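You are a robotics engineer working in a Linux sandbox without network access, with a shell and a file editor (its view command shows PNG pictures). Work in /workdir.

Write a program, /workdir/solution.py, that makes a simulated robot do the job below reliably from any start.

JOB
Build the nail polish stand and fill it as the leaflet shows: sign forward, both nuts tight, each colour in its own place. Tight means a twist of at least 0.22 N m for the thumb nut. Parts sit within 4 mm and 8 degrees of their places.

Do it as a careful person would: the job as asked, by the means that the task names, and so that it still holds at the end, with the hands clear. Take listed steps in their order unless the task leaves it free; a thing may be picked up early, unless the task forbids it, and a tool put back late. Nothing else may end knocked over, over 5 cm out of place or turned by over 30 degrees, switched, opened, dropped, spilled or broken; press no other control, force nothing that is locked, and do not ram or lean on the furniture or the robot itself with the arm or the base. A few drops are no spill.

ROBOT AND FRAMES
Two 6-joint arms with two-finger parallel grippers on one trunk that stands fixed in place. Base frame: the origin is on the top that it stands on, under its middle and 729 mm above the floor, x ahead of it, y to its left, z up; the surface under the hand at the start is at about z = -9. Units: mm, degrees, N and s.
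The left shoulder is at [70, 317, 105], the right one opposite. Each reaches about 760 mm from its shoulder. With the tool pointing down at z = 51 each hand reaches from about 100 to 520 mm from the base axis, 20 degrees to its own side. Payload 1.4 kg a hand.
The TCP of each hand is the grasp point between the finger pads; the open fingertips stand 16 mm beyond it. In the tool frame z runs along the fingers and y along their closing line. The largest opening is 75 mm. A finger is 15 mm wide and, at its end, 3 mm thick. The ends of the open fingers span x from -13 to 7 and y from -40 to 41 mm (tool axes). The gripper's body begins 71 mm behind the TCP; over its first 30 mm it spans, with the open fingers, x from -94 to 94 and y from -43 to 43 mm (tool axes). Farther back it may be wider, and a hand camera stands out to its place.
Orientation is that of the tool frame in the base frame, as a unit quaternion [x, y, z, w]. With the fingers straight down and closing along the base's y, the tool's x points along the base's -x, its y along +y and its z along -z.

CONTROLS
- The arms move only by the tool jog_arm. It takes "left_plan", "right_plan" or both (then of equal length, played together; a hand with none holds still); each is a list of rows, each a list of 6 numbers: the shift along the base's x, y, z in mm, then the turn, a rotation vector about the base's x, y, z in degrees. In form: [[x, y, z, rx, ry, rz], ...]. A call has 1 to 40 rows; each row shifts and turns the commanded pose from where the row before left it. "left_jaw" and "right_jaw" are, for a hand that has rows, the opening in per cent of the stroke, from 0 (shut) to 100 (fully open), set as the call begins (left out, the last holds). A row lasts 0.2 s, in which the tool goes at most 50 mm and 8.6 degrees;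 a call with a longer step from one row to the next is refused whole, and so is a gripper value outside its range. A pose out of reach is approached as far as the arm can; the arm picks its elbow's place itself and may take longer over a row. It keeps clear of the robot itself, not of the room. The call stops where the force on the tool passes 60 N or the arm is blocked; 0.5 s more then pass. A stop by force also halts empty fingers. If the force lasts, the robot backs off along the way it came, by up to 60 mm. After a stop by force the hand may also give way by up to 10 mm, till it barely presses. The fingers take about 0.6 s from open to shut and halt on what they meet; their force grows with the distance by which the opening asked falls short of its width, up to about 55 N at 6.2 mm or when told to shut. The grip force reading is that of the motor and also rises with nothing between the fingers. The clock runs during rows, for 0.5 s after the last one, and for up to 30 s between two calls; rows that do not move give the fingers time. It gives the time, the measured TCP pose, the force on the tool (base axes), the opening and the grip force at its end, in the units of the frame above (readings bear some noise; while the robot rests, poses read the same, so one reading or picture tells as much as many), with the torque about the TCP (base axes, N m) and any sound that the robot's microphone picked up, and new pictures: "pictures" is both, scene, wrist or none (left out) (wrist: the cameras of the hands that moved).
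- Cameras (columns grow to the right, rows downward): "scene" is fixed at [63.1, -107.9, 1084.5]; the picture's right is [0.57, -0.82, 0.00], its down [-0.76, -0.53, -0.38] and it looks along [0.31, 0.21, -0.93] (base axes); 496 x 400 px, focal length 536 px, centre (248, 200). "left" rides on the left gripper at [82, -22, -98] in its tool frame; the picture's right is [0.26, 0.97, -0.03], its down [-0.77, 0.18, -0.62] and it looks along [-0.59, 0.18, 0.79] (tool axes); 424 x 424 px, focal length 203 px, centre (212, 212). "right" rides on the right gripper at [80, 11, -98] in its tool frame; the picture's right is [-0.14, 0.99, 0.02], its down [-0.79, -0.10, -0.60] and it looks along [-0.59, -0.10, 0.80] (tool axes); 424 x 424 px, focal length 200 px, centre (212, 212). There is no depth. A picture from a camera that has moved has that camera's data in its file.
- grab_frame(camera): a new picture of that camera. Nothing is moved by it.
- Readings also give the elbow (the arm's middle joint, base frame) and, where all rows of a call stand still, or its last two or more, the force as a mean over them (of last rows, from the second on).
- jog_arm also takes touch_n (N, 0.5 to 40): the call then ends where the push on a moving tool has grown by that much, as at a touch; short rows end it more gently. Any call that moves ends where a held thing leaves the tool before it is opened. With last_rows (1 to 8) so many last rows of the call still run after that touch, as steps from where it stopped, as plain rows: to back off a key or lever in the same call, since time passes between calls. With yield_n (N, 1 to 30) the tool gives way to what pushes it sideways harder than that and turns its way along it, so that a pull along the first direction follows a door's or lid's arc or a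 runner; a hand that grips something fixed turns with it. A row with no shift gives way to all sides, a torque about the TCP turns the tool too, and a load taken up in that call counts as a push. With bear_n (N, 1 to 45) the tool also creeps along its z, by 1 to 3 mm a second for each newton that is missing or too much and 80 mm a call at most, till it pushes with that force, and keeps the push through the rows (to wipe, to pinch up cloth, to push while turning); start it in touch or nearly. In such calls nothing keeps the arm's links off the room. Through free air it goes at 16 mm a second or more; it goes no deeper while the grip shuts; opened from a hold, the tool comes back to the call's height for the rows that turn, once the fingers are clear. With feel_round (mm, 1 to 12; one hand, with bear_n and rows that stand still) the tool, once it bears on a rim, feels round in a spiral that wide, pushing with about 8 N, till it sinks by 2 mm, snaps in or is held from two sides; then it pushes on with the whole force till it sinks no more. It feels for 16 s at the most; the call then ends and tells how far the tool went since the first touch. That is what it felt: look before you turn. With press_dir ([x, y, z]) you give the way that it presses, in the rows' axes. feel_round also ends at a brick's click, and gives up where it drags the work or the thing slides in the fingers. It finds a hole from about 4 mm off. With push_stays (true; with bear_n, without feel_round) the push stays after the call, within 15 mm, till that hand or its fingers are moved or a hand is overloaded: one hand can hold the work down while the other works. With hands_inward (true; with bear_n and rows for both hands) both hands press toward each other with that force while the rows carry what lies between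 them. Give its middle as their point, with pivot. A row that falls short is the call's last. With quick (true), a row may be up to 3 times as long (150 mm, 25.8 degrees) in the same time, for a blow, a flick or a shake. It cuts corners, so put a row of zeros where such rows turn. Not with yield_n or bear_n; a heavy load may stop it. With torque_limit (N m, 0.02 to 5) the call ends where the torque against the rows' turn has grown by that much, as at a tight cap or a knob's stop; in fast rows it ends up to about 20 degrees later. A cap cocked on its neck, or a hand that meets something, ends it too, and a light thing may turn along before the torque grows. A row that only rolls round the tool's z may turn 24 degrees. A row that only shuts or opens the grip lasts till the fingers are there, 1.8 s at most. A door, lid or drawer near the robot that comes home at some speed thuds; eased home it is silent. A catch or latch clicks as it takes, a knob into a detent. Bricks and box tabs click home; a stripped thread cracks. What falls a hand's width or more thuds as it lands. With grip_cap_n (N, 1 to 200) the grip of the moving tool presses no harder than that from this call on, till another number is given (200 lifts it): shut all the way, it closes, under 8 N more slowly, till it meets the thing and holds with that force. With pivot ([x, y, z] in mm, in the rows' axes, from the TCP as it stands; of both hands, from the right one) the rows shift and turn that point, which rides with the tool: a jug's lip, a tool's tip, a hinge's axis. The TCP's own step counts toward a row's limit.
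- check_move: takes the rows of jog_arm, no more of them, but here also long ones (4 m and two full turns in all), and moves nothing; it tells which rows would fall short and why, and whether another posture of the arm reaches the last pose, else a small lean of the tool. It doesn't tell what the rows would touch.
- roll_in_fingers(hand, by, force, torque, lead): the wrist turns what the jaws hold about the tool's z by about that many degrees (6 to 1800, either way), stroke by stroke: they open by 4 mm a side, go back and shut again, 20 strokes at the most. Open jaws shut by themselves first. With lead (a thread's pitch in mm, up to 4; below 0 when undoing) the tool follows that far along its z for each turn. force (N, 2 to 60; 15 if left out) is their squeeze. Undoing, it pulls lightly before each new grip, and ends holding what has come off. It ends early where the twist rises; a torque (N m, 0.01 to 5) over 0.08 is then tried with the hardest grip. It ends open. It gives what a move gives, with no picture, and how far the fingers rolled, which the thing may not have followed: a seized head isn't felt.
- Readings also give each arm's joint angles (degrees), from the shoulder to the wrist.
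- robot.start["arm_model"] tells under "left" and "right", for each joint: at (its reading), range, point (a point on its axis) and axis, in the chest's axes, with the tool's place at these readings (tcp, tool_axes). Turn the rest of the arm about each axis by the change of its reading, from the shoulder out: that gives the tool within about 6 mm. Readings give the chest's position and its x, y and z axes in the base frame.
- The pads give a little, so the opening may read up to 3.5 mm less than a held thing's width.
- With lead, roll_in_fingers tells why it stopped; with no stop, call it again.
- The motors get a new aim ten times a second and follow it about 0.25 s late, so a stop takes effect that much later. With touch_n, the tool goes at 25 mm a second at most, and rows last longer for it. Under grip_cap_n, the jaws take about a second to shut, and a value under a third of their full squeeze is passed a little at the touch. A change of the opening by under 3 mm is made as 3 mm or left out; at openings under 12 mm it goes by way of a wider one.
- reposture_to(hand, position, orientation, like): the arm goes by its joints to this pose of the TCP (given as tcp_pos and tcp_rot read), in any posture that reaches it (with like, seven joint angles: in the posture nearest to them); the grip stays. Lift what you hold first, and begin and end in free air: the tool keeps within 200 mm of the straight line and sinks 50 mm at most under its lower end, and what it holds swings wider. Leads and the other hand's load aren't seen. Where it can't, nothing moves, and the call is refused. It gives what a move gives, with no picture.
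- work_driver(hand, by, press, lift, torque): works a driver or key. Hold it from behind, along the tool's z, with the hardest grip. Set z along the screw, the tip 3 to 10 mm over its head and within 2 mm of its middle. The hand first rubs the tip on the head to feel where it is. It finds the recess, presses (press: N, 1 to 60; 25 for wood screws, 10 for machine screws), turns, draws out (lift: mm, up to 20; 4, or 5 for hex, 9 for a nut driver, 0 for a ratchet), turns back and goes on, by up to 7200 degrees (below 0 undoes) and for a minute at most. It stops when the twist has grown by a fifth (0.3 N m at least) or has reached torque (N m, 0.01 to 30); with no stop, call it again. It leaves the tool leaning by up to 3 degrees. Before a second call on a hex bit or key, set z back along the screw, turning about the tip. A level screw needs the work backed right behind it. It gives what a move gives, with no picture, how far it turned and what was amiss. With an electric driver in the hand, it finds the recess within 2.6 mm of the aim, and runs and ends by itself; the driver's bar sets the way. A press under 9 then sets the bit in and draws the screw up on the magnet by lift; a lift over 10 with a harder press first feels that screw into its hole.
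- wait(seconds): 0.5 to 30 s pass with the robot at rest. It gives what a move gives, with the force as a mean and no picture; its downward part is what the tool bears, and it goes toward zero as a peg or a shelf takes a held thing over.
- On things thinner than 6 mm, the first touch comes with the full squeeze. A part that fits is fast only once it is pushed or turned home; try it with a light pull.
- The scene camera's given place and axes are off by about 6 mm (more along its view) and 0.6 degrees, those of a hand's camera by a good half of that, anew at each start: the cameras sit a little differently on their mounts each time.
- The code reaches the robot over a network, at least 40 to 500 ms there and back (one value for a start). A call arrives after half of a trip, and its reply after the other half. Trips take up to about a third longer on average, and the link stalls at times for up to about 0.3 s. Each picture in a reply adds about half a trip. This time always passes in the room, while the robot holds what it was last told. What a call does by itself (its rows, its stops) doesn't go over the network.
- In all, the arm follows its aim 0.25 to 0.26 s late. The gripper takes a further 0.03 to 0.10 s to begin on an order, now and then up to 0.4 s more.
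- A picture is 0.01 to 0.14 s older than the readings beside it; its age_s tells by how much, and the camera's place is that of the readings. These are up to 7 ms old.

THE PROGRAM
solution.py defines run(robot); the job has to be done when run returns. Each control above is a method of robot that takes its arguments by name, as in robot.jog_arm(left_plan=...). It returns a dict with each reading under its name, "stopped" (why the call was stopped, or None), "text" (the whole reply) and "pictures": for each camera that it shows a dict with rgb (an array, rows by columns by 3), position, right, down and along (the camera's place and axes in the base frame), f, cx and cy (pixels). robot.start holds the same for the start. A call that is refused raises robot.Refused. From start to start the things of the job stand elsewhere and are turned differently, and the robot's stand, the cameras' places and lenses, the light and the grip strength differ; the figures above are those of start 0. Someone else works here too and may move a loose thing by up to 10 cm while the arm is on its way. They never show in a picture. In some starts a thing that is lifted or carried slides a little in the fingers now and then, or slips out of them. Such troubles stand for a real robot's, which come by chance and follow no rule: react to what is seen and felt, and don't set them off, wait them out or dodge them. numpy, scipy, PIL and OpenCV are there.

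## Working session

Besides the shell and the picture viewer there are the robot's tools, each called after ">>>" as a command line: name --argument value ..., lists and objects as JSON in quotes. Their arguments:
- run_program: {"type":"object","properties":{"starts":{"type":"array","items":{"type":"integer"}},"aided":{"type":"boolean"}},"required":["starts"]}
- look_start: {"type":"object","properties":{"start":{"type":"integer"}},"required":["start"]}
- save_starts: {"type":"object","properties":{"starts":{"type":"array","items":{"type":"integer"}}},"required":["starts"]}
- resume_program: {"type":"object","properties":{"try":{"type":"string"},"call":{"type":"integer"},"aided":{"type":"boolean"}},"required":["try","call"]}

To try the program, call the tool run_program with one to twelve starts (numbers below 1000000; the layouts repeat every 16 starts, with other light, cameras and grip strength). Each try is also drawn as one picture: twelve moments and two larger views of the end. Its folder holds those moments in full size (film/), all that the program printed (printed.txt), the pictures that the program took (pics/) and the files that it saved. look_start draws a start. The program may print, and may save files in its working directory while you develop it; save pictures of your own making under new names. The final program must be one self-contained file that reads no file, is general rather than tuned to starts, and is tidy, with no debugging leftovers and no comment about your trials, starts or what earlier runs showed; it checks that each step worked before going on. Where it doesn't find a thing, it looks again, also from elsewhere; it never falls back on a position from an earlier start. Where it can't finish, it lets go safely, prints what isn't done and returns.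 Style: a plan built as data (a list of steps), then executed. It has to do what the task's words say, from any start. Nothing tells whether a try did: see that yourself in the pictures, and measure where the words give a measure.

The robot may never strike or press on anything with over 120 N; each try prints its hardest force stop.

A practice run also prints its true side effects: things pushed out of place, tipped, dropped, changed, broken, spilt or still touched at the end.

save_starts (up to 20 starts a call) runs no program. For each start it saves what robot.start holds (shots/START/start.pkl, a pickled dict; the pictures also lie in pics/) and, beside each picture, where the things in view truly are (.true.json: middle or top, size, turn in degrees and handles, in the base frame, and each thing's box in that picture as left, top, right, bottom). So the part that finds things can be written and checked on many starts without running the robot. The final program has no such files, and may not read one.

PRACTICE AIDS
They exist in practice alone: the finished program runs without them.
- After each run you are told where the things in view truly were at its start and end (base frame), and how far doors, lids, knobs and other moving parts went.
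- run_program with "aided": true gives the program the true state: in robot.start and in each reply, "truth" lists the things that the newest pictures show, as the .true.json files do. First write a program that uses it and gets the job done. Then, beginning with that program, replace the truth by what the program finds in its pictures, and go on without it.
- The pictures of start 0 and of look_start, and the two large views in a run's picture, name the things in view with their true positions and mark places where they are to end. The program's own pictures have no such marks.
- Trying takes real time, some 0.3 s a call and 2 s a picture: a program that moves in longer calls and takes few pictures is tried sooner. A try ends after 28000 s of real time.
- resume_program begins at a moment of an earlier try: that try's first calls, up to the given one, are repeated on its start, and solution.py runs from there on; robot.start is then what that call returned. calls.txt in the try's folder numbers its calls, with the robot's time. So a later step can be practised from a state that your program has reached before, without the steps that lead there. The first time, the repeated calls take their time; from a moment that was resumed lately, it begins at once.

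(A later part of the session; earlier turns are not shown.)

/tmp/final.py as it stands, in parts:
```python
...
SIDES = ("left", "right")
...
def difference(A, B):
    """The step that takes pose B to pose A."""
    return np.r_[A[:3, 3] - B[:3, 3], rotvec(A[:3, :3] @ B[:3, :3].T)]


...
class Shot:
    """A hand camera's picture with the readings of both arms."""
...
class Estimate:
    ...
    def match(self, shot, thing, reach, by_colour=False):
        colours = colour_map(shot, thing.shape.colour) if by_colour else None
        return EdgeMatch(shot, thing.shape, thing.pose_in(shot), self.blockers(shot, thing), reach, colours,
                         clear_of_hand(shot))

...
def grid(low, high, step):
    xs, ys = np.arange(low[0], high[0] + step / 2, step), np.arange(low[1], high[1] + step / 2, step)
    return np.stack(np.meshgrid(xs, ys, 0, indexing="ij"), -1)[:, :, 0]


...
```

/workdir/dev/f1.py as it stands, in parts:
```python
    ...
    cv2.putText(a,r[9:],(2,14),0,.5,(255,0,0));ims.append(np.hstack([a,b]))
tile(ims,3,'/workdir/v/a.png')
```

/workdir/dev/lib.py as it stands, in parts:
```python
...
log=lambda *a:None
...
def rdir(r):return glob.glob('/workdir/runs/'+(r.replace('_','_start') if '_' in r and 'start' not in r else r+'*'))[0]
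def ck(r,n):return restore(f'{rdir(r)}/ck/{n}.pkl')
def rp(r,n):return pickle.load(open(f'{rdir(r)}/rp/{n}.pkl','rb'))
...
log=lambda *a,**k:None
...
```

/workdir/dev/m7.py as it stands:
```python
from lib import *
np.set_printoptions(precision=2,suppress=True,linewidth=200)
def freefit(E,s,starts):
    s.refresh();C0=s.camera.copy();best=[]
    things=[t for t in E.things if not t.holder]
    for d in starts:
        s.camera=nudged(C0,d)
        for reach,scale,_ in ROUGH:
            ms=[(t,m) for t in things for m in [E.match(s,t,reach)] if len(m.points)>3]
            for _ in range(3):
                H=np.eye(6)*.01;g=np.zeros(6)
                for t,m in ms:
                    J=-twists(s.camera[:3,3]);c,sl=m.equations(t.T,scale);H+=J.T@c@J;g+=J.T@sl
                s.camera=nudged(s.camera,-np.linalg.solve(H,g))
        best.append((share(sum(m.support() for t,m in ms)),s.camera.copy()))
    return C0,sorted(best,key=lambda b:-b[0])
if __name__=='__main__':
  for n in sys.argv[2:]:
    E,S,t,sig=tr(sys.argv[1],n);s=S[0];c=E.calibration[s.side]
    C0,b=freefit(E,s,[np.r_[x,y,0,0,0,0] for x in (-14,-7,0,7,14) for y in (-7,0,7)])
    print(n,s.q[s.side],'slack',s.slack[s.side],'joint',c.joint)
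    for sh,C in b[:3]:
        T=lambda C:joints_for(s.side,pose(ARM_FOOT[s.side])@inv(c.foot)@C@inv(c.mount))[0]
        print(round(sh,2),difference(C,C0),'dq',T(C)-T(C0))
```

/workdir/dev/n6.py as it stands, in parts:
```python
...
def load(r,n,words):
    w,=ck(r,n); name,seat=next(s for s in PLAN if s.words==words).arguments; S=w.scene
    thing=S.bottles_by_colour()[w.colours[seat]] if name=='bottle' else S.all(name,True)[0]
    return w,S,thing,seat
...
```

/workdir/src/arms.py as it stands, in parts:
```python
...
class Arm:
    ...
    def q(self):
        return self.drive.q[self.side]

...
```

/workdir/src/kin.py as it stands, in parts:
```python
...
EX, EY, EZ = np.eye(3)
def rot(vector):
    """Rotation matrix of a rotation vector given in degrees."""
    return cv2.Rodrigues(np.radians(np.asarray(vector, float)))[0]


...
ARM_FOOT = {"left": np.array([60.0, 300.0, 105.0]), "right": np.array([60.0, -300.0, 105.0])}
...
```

>>> run_program --starts '[206,191,179,183]' --aided true

```text
start 206: the program ran to its end; ended at 482 s after 190 calls; force stops 0; side effects: none; picture: runs/037_start206/film.png
truly, at the start (base frame, mm): stepped side middle [383.0, 256.0, 90.0], turned 12.0 degrees; stepped side middle [444.0, 269.0, 90.0], turned 12.0 degrees; polish shelf middle [334.0, -200.0, 24.0], turned 109.0 degrees; polish shelf middle [391.0, -158.0, 24.0], turned 107.0 degrees; polish shelf middle [467.0, -160.0, 24.0], turned 102.0 degrees; header sign middle [526.0, -157.0, 39.0], turned -79.0 degrees; display polish bottle middle [416.0, 371.0, 43.0], turned 158.0 degrees; display polish bottle middle [356.0, 376.0, 43.0], turned 100.0 degrees; display polish bottle middle [309.0, 423.0, 43.0], turned 127.0 degrees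; display polish bottle middle [228.0, 488.0, 43.0], turned -164.0 degrees; display polish bottle middle [130.0, 535.0, 43.0], turned -101.0 degrees; display polish bottle middle [351.0, 575.0, 43.0], turned 91.0 degrees; display polish bottle middle [296.0, 558.0, 43.0], turned 42.0 degrees; display polish bottle middle [171.0, 534.0, 43.0], turned 102.0 degrees; display polish bottle middle [196.0, 398.0, 43.0], turned 76.0 degrees; display polish bottle middle [231.0, 436.0, 43.0], turned 17.0 degrees
truly, at the end (base frame, mm): stepped side middle [383.0, 256.0, 90.0], turned 12.0 degrees; stepped side middle [444.0, 269.0, 90.0], turned 12.0 degrees; polish shelf middle [334.0, -200.0, 24.0], turned 109.0 degrees; polish shelf middle [391.0, -158.0, 24.0], turned 107.0 degrees; polish shelf middle [467.0, -160.0, 24.0], turned 102.0 degrees; header sign middle [526.0, -157.0, 39.0], turned -79.0 degrees; display polish bottle middle [416.0, 371.0, 43.0], turned 158.0 degrees; display polish bottle middle [356.0, 376.0, 43.0], turned 100.0 degrees; display polish bottle middle [309.0, 423.0, 43.0], turned 127.0 degrees; display polish bottle middle [228.0, 488.0, 43.0], turned -164.0 degrees; display polish bottle middle [196.0, 398.0, 43.0], turned 76.0 degrees; display polish bottle middle [231.0, 436.0, 43.0], turned 17.0 degrees; display polish bottle middle [370.0, 435.0, 43.0], turned 3.0 degrees; display polish bottle middle [169.0, 457.0, 43.0], turned -60.0 degrees; thumb nut middle [419.0, 139.0, 15.0], turned -103.0 degrees; thumb nut middle [467.0, 19.0, 15.0], turned 11.0 degrees

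start 191: the program ran to its end; ended at 408 s after 186 calls; force stops 0; side effects: none; picture: runs/037_start191/film.png
truly, at the start (base frame, mm): stepped side middle [427.0, 102.0, 87.0], turned -15.0 degrees; stepped side middle [506.0, 87.0, 87.0], turned -10.0 degrees; polish shelf middle [232.0, -267.0, 21.0], turned 80.0 degrees; polish shelf middle [308.0, -288.0, 21.0], turned -97.0 degrees; polish shelf middle [370.0, -321.0, 21.0], turned 80.0 degrees; header sign middle [417.0, -339.0, 36.0], turned -102.0 degrees; display polish bottle middle [514.0, 422.0, 40.0], turned -104.0 degrees; display polish bottle middle [382.0, 289.0, 40.0], turned -113.0 degrees; display polish bottle middle [308.0, 338.0, 40.0], turned -81.0 degrees; display polish bottle middle [548.0, 292.0, 40.0], turned 5.0 degrees; display polish bottle middle [303.0, 292.0, 40.0], turned 104.0 degrees; display polish bottle middle [447.0, 359.0, 40.0], turned 145.0 degrees; display polish bottle middle [319.0, 462.0, 40.0], turned -34.0 degrees; display polish bottle middle [360.0, 401.0, 40.0], turned 107.0 degrees; display polish bottle middle [464.0, 426.0, 40.0], turned -5.0 degrees; display polish bottle middle [536.0, 347.0, 40.0], turned -101.0 degrees
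truly, at the end (base frame, mm): stepped side middle [427.0, 102.0, 87.0], turned -15.0 degrees; stepped side middle [506.0, 87.0, 87.0], turned -10.0 degrees; polish shelf middle [232.0, -267.0, 21.0], turned 80.0 degrees; polish shelf middle [308.0, -288.0, 21.0], turned -97.0 degrees; polish shelf middle [370.0, -321.0, 21.0], turned 80.0 degrees; header sign middle [417.0, -339.0, 36.0], turned -102.0 degrees; display polish bottle middle [514.0, 422.0, 40.0], turned -104.0 degrees; display polish bottle middle [382.0, 289.0, 40.0], turned -113.0 degrees; display polish bottle middle [308.0, 338.0, 40.0], turned -81.0 degrees; display polish bottle middle [548.0, 292.0, 40.0], turned 5.0 degrees; display polish bottle middle [303.0, 292.0, 40.0], turned 104.0 degrees; display polish bottle middle [447.0, 359.0, 40.0], turned 145.0 degrees; display polish bottle middle [319.0, 462.0, 40.0], turned -34.0 degrees; display polish bottle middle [360.0, 401.0, 40.0], turned 107.0 degrees; display polish bottle middle [464.0, 426.0, 40.0], turned -5.0 degrees; display polish bottle middle [536.0, 347.0, 40.0], turned -101.0 degrees

start 179: the program ran to its end; ended at 407 s after 190 calls; force stops 0; side effects: none; picture: runs/037_start179/film.png
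truly, at the start (base frame, mm): stepped side middle [397.0, 107.0, 84.0], turned 2.0 degrees; stepped side middle [456.0, 115.0, 84.0], turned 4.0 degrees; polish shelf middle [285.0, -308.0, 18.0], turned 88.0 degrees; polish shelf middle [354.0, -331.0, 18.0], turned -97.0 degrees; polish shelf middle [433.0, -319.0, 18.0], turned 92.0 degrees; header sign middle [496.0, -296.0, 33.0], turned 100.0 degrees; display polish bottle middle [421.0, 449.0, 37.0], turned 19.0 degrees; display polish bottle middle [387.0, 262.0, 37.0], turned 64.0 degrees; display polish bottle middle [262.0, 391.0, 37.0], turned 27.0 degrees; display polish bottle middle [405.0, 353.0, 37.0], turned 90.0 degrees; display polish bottle middle [454.0, 294.0, 37.0], turned 118.0 degrees; display polish bottle middle [180.0, 295.0, 37.0], turned 128.0 degrees; display polish bottle middle [340.0, 421.0, 37.0], turned 58.0 degrees; display polish bottle middle [317.0, 376.0, 37.0], turned 2.0 degrees; display polish bottle middle [266.0, 284.0, 37.0], turned -1.0 degrees; display polish bottle middle [460.0, 380.0, 37.0], turned 24.0 degrees
truly, at the end (base frame, mm): stepped side middle [397.0, 107.0, 84.0], turned 2.0 degrees; stepped side middle [456.0, 115.0, 84.0], turned 4.0 degrees; polish shelf middle [285.0, -308.0, 18.0], turned 88.0 degrees; polish shelf middle [354.0, -331.0, 18.0], turned -97.0 degrees; polish shelf middle [433.0, -319.0, 18.0], turned 92.0 degrees; header sign middle [496.0, -296.0, 33.0], turned 100.0 degrees; display polish bottle middle [421.0, 449.0, 37.0], turned 19.0 degrees; display polish bottle middle [387.0, 262.0, 37.0], turned 64.0 degrees; display polish bottle middle [262.0, 391.0, 37.0], turned 27.0 degrees; display polish bottle middle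 [405.0, 353.0, 37.0], turned 90.0 degrees; display polish bottle middle [454.0, 294.0, 37.0], turned 118.0 degrees; display polish bottle middle [180.0, 295.0, 37.0], turned 128.0 degrees; display polish bottle middle [340.0, 421.0, 37.0], turned 58.0 degrees; display polish bottle middle [317.0, 376.0, 37.0], turned 2.0 degrees; display polish bottle middle [266.0, 284.0, 37.0], turned -1.0 degrees; display polish bottle middle [460.0, 380.0, 37.0], turned 24.0 degrees

start 183: the program ran to its end; ended at 413 s after 186 calls; force stops 0; side effects: none; picture: runs/037_start183/film.png
truly, at the start (base frame, mm): stepped side middle [423.0, 140.0, 93.0], turned -5.0 degrees; stepped side middle [470.0, 154.0, 93.0], turned -7.0 degrees; polish shelf middle [226.0, -282.0, 27.0], turned 77.0 degrees; polish shelf middle [302.0, -294.0, 27.0], turned 84.0 degrees; polish shelf middle [381.0, -293.0, 27.0], turned 86.0 degrees; header sign middle [450.0, -272.0, 42.0], turned 78.0 degrees; display polish bottle middle [345.0, 392.0, 46.0], turned 16.0 degrees; display polish bottle middle [245.0, 492.0, 46.0], turned 138.0 degrees; display polish bottle middle [353.0, 334.0, 46.0], turned -81.0 degrees; display polish bottle middle [482.0, 464.0, 46.0], turned 150.0 degrees; display polish bottle middle [250.0, 398.0, 46.0], turned -115.0 degrees; display polish bottle middle [442.0, 240.0, 46.0], turned 179.0 degrees; display polish bottle middle [503.0, 328.0, 46.0], turned -134.0 degrees; display polish bottle middle [273.0, 455.0, 46.0], turned 72.0 degrees; display polish bottle middle [430.0, 448.0, 46.0], turned -86.0 degrees; display polish bottle middle [381.0, 435.0, 46.0], turned -146.0 degrees
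truly, at the end (base frame, mm): stepped side middle [423.0, 140.0, 93.0], turned -5.0 degrees; stepped side middle [470.0, 154.0, 93.0], turned -7.0 degrees; polish shelf middle [226.0, -282.0, 27.0], turned 77.0 degrees; polish shelf middle [302.0, -294.0, 27.0], turned 84.0 degrees; polish shelf middle [381.0, -293.0, 27.0], turned 86.0 degrees; header sign middle [450.0, -272.0, 42.0], turned 78.0 degrees; display polish bottle middle [345.0, 392.0, 46.0], turned 16.0 degrees; display polish bottle middle [245.0, 492.0, 46.0], turned 138.0 degrees; display polish bottle middle [353.0, 334.0, 46.0], turned -81.0 degrees; display polish bottle middle [482.0, 464.0, 46.0], turned 150.0 degrees; display polish bottle middle [250.0, 398.0, 46.0], turned -115.0 degrees; display polish bottle middle [442.0, 240.0, 46.0], turned 179.0 degrees; display polish bottle middle [503.0, 328.0, 46.0], turned -134.0 degrees; display polish bottle middle [273.0, 455.0, 46.0], turned 72.0 degrees; display polish bottle middle [430.0, 448.0, 46.0], turned -86.0 degrees; display polish bottle middle [381.0, 435.0, 46.0], turned -146.0 degrees
```

```bash
cd /workdir; rm -rf runs/037_*/pics; cd dev; cat > m12.py <<'E'
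from m7 import *
import re
for r in sys.argv[1:]:
    w=ck(r,max(int(f[:-4]) for f in os.listdir(rdir(r)+'/ck')))[0];E=w.scene;out=[]
    for l in open(rdir(r)+'/log.txt'):
        m=re.match(r'(\d+) \d+ POSE (\w+)',l)
        if m:
            s=Shot(rp(r,m[1]),m[2],E.calibration);u=rot(EZ*s.q[s.side][0])
            C0,b=freefit(E,s,[np.zeros(6)])
            if b[0][0]<.8:C0,b=freefit(E,s,[np.r_[u@d,0,0,0] for d in [(x,0,z) for x in(-21,-14,-7,0,7,14,21) for z in {0,x*.4}]+[(0,y,0) for y in(-12,-6,6,12)]+[(0,0,6),(0,0,-6)]])
            out.append((s.side,s.q[s.side],b[0][0],C0,b[0][1]))
    pickle.dump(out,open('/tmp/ff_%s.pkl'%r,'wb'))
E
time (python m12.py 037_206 037_191 & python m12.py 037_179 037_183; wait)
cat > m13.py <<'E'
from lib import *
import matplotlib;matplotlib.use('Agg');import matplotlib.pyplot as plt
f,ax=plt.subplots(4,4,figsize=(18,11))
for i,r in enumerate(('037_206','037_191','037_179','037_183')):
    D=pickle.load(open('/tmp/ff_%s.pkl'%r,'rb'));E=ck(r,max(int(f[:-4]) for f in os.listdir(rdir(r)+'/ck')))[0].scene
    for j,side in enumerate(SIDES):
        c=E.calibration[side]
        R=np.array([np.r_[q,rot(-EZ*q[0])@difference(C,C0)[:3],rot(-EZ*q[0])@difference(C,C0)[3:]] for s,q,sh,C0,C in D if s==side and sh>.7])
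        for k,n in enumerate(('rad','tan','z')):
            ax[i,2*j].plot(R[:,2],R[:,6+k],'.',label=n);ax[i,2*j+1].plot(R[:,2],R[:,9+k],'.')
        ax[i,2*j].set_title('%s %s %s %s'%(r,side,c.joint[3:6].round(1),(c.foot[:3,3]-ARM_FOOT[side]).round(0)));ax[i,2*j].grid()
ax[0,0].legend();plt.tight_layout();plt.savefig('/workdir/v/a.png',dpi=80)
E
python m13.py
```

```text
real	1m6.572s
user	1m40.719s
sys	0m0.505s
Traceback (most recent call last):
  File "/workdir/dev/m13.py", line 2, in <module>
    import matplotlib;matplotlib.use('Agg');import matplotlib.pyplot as plt
    ^^^^^^^^^^^^^^^^^
ModuleNotFoundError: No module named 'matplotlib'
```

View /workdir/v/a.png

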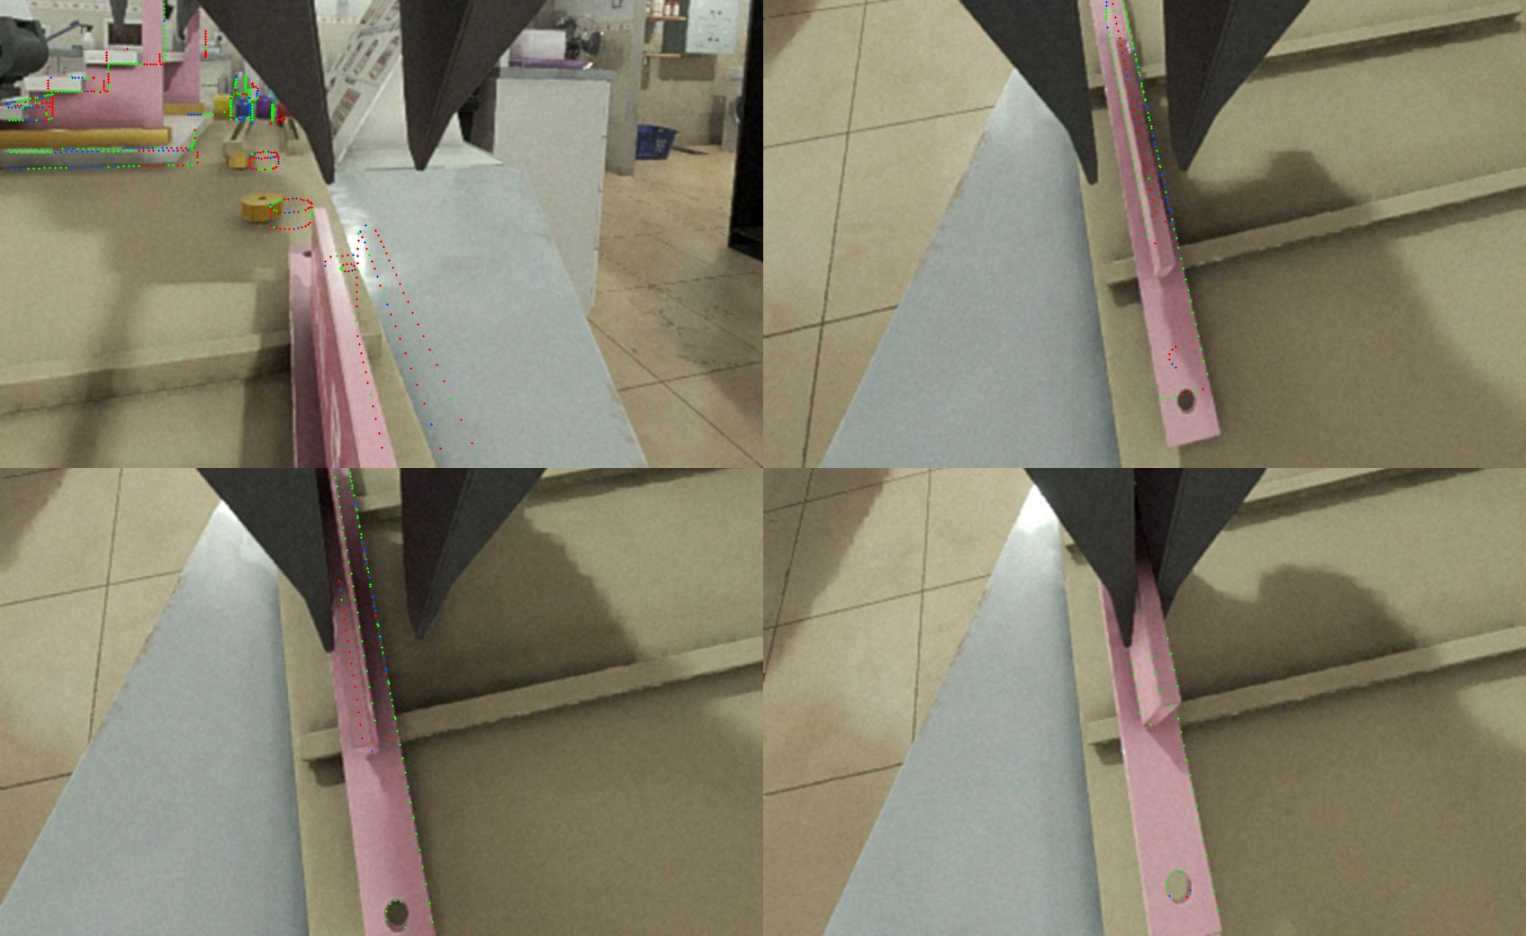

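```bash
cd /workdir && ls && wc -l src/*.py && cat dev/m13.py && cat dev/m12.py
```

```text
dev
pics
runs
shots
solution.py
src
src_030.tgz
src_034.tgz
src_035.tgz
start0
t1.py
v
   341 src/arms.py
   240 src/calib.py
    71 src/colours.py
   111 src/edges.py
   180 src/estimate.py
   129 src/find.py
   185 src/grasps.py
   157 src/hand.py
   617 src/job.py
   104 src/kin.py
    94 src/parts.py
   340 src/scene.py
   152 src/shape.py
  2721 total
from lib import *
import matplotlib;matplotlib.use('Agg');import matplotlib.pyplot as plt
f,ax=plt.subplots(4,4,figsize=(18,11))
for i,r in enumerate(('037_206','037_191','037_179','037_183')):
    D=pickle.load(open('/tmp/ff_%s.pkl'%r,'rb'));E=ck(r,max(int(f[:-4]) for f in os.listdir(rdir(r)+'/ck')))[0].scene
    for j,side in enumerate(SIDES):
        c=E.calibration[side]
        R=np.array([np.r_[q,rot(-EZ*q[0])@difference(C,C0)[:3],rot(-EZ*q[0])@difference(C,C0)[3:]] for s,q,sh,C0,C in D if s==side and sh>.7])
        for k,n in enumerate(('rad','tan','z')):
            ax[i,2*j].plot(R[:,2],R[:,6+k],'.',label=n);ax[i,2*j+1].plot(R[:,2],R[:,9+k],'.')
        ax[i,2*j].set_title('%s %s %s %s'%(r,side,c.joint[3:6].round(1),(c.foot[:3,3]-ARM_FOOT[side]).round(0)));ax[i,2*j].grid()
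ax[0,0].legend();plt.tight_layout();plt.savefig('/workdir/v/a.png',dpi=80)
from m7 import *
import re
for r in sys.argv[1:]:
    w=ck(r,max(int(f[:-4]) for f in os.listdir(rdir(r)+'/ck')))[0];E=w.scene;out=[]
    for l in open(rdir(r)+'/log.txt'):
        m=re.match(r'(\d+) \d+ POSE (\w+)',l)
        if m:
            s=Shot(rp(r,m[1]),m[2],E.calibration);u=rot(EZ*s.q[s.side][0])
            C0,b=freefit(E,s,[np.zeros(6)])
            if b[0][0]<.8:C0,b=freefit(E,s,[np.r_[u@d,0,0,0] for d in [(x,0,z) for x in(-21,-14,-7,0,7,14,21) for z in {0,x*.4}]+[(0,y,0) for y in(-12,-6,6,12)]+[(0,0,6),(0,0,-6)]])
            out.append((s.side,s.q[s.side],b[0][0],C0,b[0][1]))
    pickle.dump(out,open('/tmp/ff_%s.pkl'%r,'wb'))
```

```bash
cd /workdir && cat src/kin.py src/calib.py
```

```text
import collections
import contextlib
import functools
import itertools
import math
import time  # DEV

import cv2
import numpy as np
from scipy import linalg, ndimage, optimize, sparse, spatial
from scipy.spatial.transform import Rotation

# ---------------------------------------------------------------- poses

EX, EY, EZ = np.eye(3)


def rot(vector):
    """Rotation matrix of a rotation vector given in degrees."""
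    return cv2.Rodrigues(np.radians(np.asarray(vector, float)))[0]


def rotvec(matrix):
    """Rotation vector, in degrees, of a rotation matrix or a pose."""
    return Rotation.from_matrix(matrix[:3, :3]).as_rotvec(degrees=True)


def pose(position=(0, 0, 0), rotation=None):
    result = np.eye(4)
    result[:3, 3] = position
    if rotation is not None:
        result[:3, :3] = rotation
    return result


def inv(T):
    return pose(-T[:3, :3].T @ T[:3, 3], T[:3, :3].T)


def apply(T, points):
    return np.asarray(points, float) @ T[:3, :3].T + T[:3, 3]


def shifted(T, shift):
    return pose(T[:3, 3] + shift, T[:3, :3])


def unit(vector):
    return np.asarray(vector, float) / max(np.linalg.norm(vector), 1e-12)


def wrap(angle, period=360.0):
    return (angle + period / 2) % period - period / 2


def yaw_of(T):
    return math.degrees(math.atan2(T[1, 0] - T[0, 1], T[0, 0] + T[1, 1]))


def hand_turn(yaw, lean=0.0, roll=0.0):
    """Tool axes: fingers down, leaning away from the camera by lean, then turned by yaw."""
    return rot(EZ * yaw) @ rot(EX * roll) @ rot(-EY * lean) @ np.diag([-1.0, 1.0, -1.0])


# ---------------------------------------------------------------- arm kinematics

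ARM_FOOT = {"left": np.array([60.0, 300.0, 105.0]), "right": np.array([60.0, -300.0, 105.0])}
JOINT_SIGN = {"left": np.array([-1, 1, 1, 1, 1, 1.0]), "right": np.array([1, 1, 1, 1, -1, -1.0])}
JOINT_ZERO = np.array([0, 0, 90, 90, 90, 0.0])
JOINT_LOW = np.array([-148, -88, -88, -178, -88, -118.0])
JOINT_HIGH = np.array([148, 118, 85, -2, 88, 118.0])
JOINT_AXES = (EZ, EY, EY, EY, EX, EZ)
LINKS = np.array([[20, 0, 0], [0, 0, 264], [245, 0, 60], [0, 0, -74], [0, 0, 0], [-44, 0, -166.3]])


def chain(side, q):
    """Poses of the six links, each at its joint, and of the tool."""
    T, frames = pose(ARM_FOOT[side]), []
    for angle, axis, link in zip(q, JOINT_AXES, LINKS):
        T = T @ pose(rotation=rot(axis * angle))
        frames.append(T)
        T = T @ pose(link)
    return frames + [T @ pose(rotation=hand_turn(0))]


def joints_for(side, T):
    """Joint angles for a tool pose, and how much farther the arm could stretch."""
    R = T[:3, :3] @ np.diag([-1.0, 1.0, -1.0])
    wrist = T[:3, 3] - R @ LINKS[5] - ARM_FOOT[side]
    swing = math.atan2(wrist[1], wrist[0])
    M = rot(-EZ * math.degrees(swing)) @ R
    pitch = math.atan2(M[0, 2], M[2, 2])
    q5 = math.asin(max(-1.0, min(1.0, -M[1, 2])))
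    q6 = math.atan2(M[1, 0], M[1, 1])
    out = math.hypot(wrist[0], wrist[1]) + 74 * math.sin(pitch) - 20
    up = wrist[2] + 74 * math.cos(pitch)
    upper, fore, span = 264.0, math.hypot(245, 60), math.hypot(out, up)
    spare = upper + fore - 6 - span
    span = max(30.0, min(span, upper + fore - 0.01))
    q2 = math.atan2(out, up) - math.acos((upper ** 2 + span ** 2 - fore ** 2) / (2 * upper * span))
    bend = math.acos((span ** 2 - upper ** 2 - fore ** 2) / (2 * upper * fore))
    q3 = bend - math.atan2(245, 60)
    q = np.degrees([swing, q2, q3, pitch - q2 - q3, q5, q6])
    return q, spare


# ---------------------------------------------------------------- where the hands truly are

SIDES = ("left", "right")
OTHER = {"left": "right", "right": "left"}
LINK_MASSES = ((1, (0, 0, 130), 1.47), (2, (120, 0, 55), 0.98), (3, (55, 0, -60), 0.47),
               (4, (0, 0, -35), 0.4), (5, (0, 0, -90), 0.6))
READING_WEIGHTS = np.array([0.25, 0.25, 0.25, 0.7, 0.7, 0.7])
# The joint errors that the calibration leaves, and the share of them that outlasts a small move.
SLACK_SIGMA = np.array([0.3, 0.2, 0.15, 0.17, 0.18, 0.2])
SLACK_KEPT = np.array([0.85, 0.95, 0.95, 0.9, 0.7, 0.6])


def cross(a, b):
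    a, b = np.asarray(a, float), np.asarray(b, float)
    return a[..., [1, 2, 0]] * b[..., [2, 0, 1]] - a[..., [2, 0, 1]] * b[..., [1, 2, 0]]


def nudged(T, step):
    """A pose shifted and turned about its own origin."""
    return pose(T[:3, 3] + step[:3], rot(step[3:]) @ T[:3, :3])


def difference(A, B):
    """The step that takes pose B to pose A."""
    return np.r_[A[:3, 3] - B[:3, 3], rotvec(A[:3, :3] @ B[:3, :3].T)]


def twists(centre, axes=np.eye(3)):
    """Twists about the base origin (columns) of shifts along the axes and turns about centre."""
    J = np.zeros((6, 6))
    J[:3, :3] = axes
    J[3:, 3:] = np.radians(axes)
    J[:3, 3:] = cross(centre, J[3:, 3:].T).T
    return J


def read_pose(reply, side):
    return pose(reply[side + "_tcp_pos"], Rotation.from_quat(reply[side + "_tcp_rot"]).as_matrix())


def read_joints(reply, side):
    """The joint angles that best agree with their own readings and with the tool's."""
    q = (np.delete(reply[side + "_joint angles"], 2) - JOINT_ZERO) * JOINT_SIGN[side]
    T = chain(side, q)[-1]
    J = np.array([difference(chain(side, q + turn)[-1], T) for turn in np.eye(6)]).T * READING_WEIGHTS[:, None]
    return q + np.linalg.solve(J.T @ J + np.eye(6), J.T @ (difference(read_pose(reply, side), T) * READING_WEIGHTS))


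def camera_pose(picture):
    U, _, V = np.linalg.svd(np.array([picture["right"], picture["down"], picture["along"]], float).T)
    return pose(picture["position"], U @ V)


class Calibration:
    """An arm's errors: joint zeros, sag and play under its own weight, its foot and its camera's mount."""

    SIGMA = np.array([1.0, 1.0, 1.0, 2.5, 2.5, 2.5, 0.03, 0.04, 0.15, 0.25, 0.12, 0.12, 0.12, 0.08,
                      10, 10, 10, 0.3, 0.3, 0.1, 3, 3, 3, 0.25, 0.25, 0.25])

    def __init__(self, side, start):
        self.side = side
        self.joint = np.r_[np.zeros(6), 0.055, 0.06, 0.38, 0.45, 0.15, 0.15, 0.15, 0.07]
        self.foot = pose(ARM_FOOT[side])
        self.mount = inv(read_pose(start, side)) @ camera_pose(start["pictures"][side])
        self.slack = np.zeros(6)

    def step(self, change):
        self.joint = self.joint + change[:14]
        self.foot = nudged(self.foot, change[14:20])
        self.mount = nudged(self.mount, change[20:])

    def _terms(self, q):
        frames = chain(self.side, q)
        points = np.array([F[:3, 3] for F in frames[:6]])
        axes = np.array([F[:3, :3] @ axis for F, axis in zip(frames, JOINT_AXES)])
        torque = np.zeros(6)
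        for link, centre, mass in LINK_MASSES:
            lever = apply(frames[link], centre) - points[:link + 1]
            torque[:link + 1] += (cross(lever, -0.00981 * mass * EZ) * axes[:link + 1]).sum(1)
        basis = np.hstack([np.eye(6), np.diag(torque)[:, 1:5], np.diag(np.tanh(torque / 0.1))[:, 1:5]])
        return basis, np.radians(np.vstack([cross(points, axes).T, axes.T]))

    def tool(self, q, slack=None):
        """The true tool pose at these joint readings, and its twists by the joint, foot and slack terms."""
        basis, screws = self._terms(q)
        true = q + basis @ self.joint + (self.slack if slack is None else slack)
        T = self.foot @ pose(-ARM_FOOT[self.side]) @ chain(self.side, true)[-1]
        return T, np.hstack([screws @ basis, twists(self.foot[:3, 3]), screws])

    def frames(self, q):
        """The true poses of the links and of the tool."""
        true = q + self._terms(q)[0] @ self.joint
        return self.foot @ pose(-ARM_FOOT[self.side]) @ np.array(chain(self.side, true))

    def roughly_for(self, T):
        """About the joint readings at which the tool has this pose, and their margin to the limits."""
        true, spare = joints_for(self.side, pose(ARM_FOOT[self.side]) @ inv(self.foot) @ T)
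        q = true - self.joint[:6]
        return q, min(spare, (q - JOINT_LOW).min(), (JOINT_HIGH - q).min())

    def readings_for(self, T):
        """The joint readings at which the tool truly has this pose."""
        q = self.roughly_for(T)[0]
        return q + self.joint[:6] - self._terms(q)[0] @ self.joint - self.slack * SLACK_KEPT


class Shot:
    """A hand camera's picture with the readings of both arms."""

    def __init__(self, reply, side, calibrations):
        picture = reply["pictures"][side]
        self.side, self.calibrations = side, calibrations
        self.rgb = np.ascontiguousarray(picture["rgb"], np.uint8)
        self.f = float(picture["f"])
        self.centre = np.array([picture["cx"], picture["cy"]]) - 0.5
        self.q = {s: read_joints(reply, s) for s in SIDES}
        self.width = {s: reply[s + "_width"] for s in SIDES}
        self.slack = {s: calibrations[s].slack for s in SIDES}
        self.maps = {}
        self.refresh()

    def refresh(self, sides=SIDES):
        self.tool = getattr(self, "tool", {})
        self.tool.update({s: self.calibrations[s].tool(self.q[s], self.slack[s]) for s in sides})
        self.camera = self.tool[self.side][0] @ self.calibrations[self.side].mount

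    def project(self, points):
        local = (np.asarray(points, float) - self.camera[:3, 3]) @ self.camera[:3, :3]
        return local[..., :2] / np.maximum(local[..., 2:], 1e-3) * self.f + self.centre

    def rays(self, pixels):
        flat = (np.asarray(pixels, float) - self.centre) / self.f
        return np.concatenate([flat, np.ones_like(flat[..., :1])], -1) @ self.camera[:3, :3].T

    def inside(self, pixels, border=3):
        return ((pixels >= border) & (pixels <= np.array(self.rgb.shape[1::-1]) - 1 - border)).all(-1)


def feature_tracks(shots, features, tolerance):
    """Rows (shot, track, x, y) of picture features that several shots show."""
    parent = {}

    def root(key):
        while parent.setdefault(key, key) != key:
            key = parent[key]
        return key

    rays = [shot.rays(pixels) for shot, (pixels, _) in zip(shots, features)]
    rays = [(r / np.linalg.norm(r, axis=1, keepdims=True)).astype(np.float32) for r in rays]
    flat = [(pixels - shot.centre) / shot.f for shot, (pixels, _) in zip(shots, features)]
    for i, a in enumerate(shots):
        for j, b in enumerate(shots[:i]):
            if a.camera[:3, 2] @ b.camera[:3, 2] < 0.1 or min(len(flat[i]), len(flat[j])) < 10:
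                continue
            normal = cross(unit(a.camera[:3, 3] - b.camera[:3, 3]), rays[i]).astype(np.float32)
            alike = (features[i][1] @ features[j][1].T) * (np.abs(normal @ rays[j].T) < tolerance)
            own, other, best = np.arange(len(alike)), alike.argmax(1), alike.max(1)
            mutual = alike.argmax(0)[other] == own
            alike[own, other] = 0
            own = own[mutual & (best > 0.9) & (1 - best < 0.6 * (1 - alike.max(1)))]
            if tolerance > 0.05:
                if len(own) < 14:
                    continue
                matrix, kept = cv2.findEssentialMat(flat[i][own], flat[j][other[own]], np.eye(3),
                                                    cv2.USAC_MAGSAC, 0.99, 0.004)
                if matrix is None or kept.sum() < 12:
                    continue
                own = own[kept[:, 0] > 0]
            for k in own:
                parent[root((i, k))] = root((j, other[k]))
    groups = {}
    for key in list(parent):
        groups.setdefault(root(key), []).append(key)
    groups = [g for g in groups.values() if len({i for i, _ in g}) == len(g)]
    return np.array([(i, n, *flat[i][k]) for n, g in enumerate(groups) for i, k in g]).reshape(-1, 4)


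class Bundle:
    """Feature tracks as evidence on the poses of the cameras that saw them."""

    def __init__(self, shots, tracks):
        self.shots = shots
        self.shot, self.point, self.seen = tracks[:, 0].astype(int), tracks[:, 1].astype(int), tracks[:, 2:]
        first = np.unique(self.point, return_index=True)[1]
        self.anchor = self.shot[first][self.point]
        self.place = np.c_[self.seen[first], np.full(len(first), 0.3)]
        self.f = np.array([s.f for s in shots])[self.shot]
        self.error = np.zeros(len(tracks))

    def _linearise(self):
        cameras = np.array([s.camera for s in self.shots])
        R, B = cameras[self.shot, :3, :3], cameras[self.anchor, :3, :3]
        offset = (cameras[self.anchor, :3, 3] - cameras[self.shot, :3, 3]) / 300
        place = self.place[self.point]
        ray = np.einsum("nij,nj->ni", B[:, :, :2], place[:, :2]) + B[:, :, 2] + offset * place[:, 2:]
        local = np.einsum("nji,nj->ni", R, ray)
        depth = np.maximum(local[:, 2:], 0.05)
        miss = (local[:, :2] / depth - self.seen) * self.f[:, None]
        D = R.transpose(0, 2, 1)[:, :2] - (local[:, :2] / depth)[:, :, None] * R[:, None, :, 2]
        D = D * (self.f / depth[:, 0])[:, None, None]
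        by_point = D @ np.concatenate([B[:, :, :2], offset[:, :, None]], 2)
        nearness = place[:, 2:] / 300
        by_camera = np.concatenate([-D * nearness[:, None],
                                    cross(D, (ray + cameras[self.shot, :3, 3] * nearness)[:, None])], 2)
        return miss, by_point, by_camera

    def equations(self, scale):
        """Normal equations in the cameras' twists, with the points solved for and taken out."""
        count, views = len(self.place), len(self.shots)

        def total(index, size, terms):
            out = np.zeros((size,) + terms.shape[1:])
            np.add.at(out, index, terms)
            return out

        for reach in (30, 3, 1):
            miss, by_point, by_camera = self._linearise()
            self.error = np.linalg.norm(miss, axis=1)
            weight = (1 / (1 + (self.error / scale / reach) ** 2) / (1.5 * scale))[:, None, None] ** 2
            point_t = weight * by_point.transpose(0, 2, 1)
            inverse = np.linalg.inv(total(self.point, count, point_t @ by_point) + 0.1 * np.eye(3))
            slope = total(self.point, count, point_t @ miss[:, :, None])
            self.place -= (inverse @ slope)[:, :, 0]
        camera_t = weight * by_camera.transpose(0, 2, 1)
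        mixed = np.zeros((views, count, 6, 3))
        mixed[self.shot, self.point] = camera_t @ by_point
        reduced = (mixed @ inverse).transpose(0, 2, 1, 3).reshape(views * 6, -1)
        H = linalg.block_diag(*total(self.shot, views, camera_t @ by_camera))
        g = total(self.shot, views, camera_t @ miss[:, :, None]).ravel()
        return H - reduced @ mixed.transpose(0, 2, 1, 3).reshape(views * 6, -1).T, g - reduced @ slope.ravel()

    def points(self):
        """The well-fitting tracked points that are near."""
        first = np.unique(self.point, return_index=True)[1]
        good = (np.bincount(self.point, self.error < 0.7) >= 3) & (self.place[:, 2] > 0.3)
        cameras = np.array([s.camera for s in self.shots])[self.anchor[first][good]]
        local = np.c_[self.place[good, :2], np.ones(good.sum())] * 300 / self.place[good, 2:]
        return np.einsum("nij,nj->ni", cameras[:, :3, :3], local) + cameras[:, :3, 3]
```

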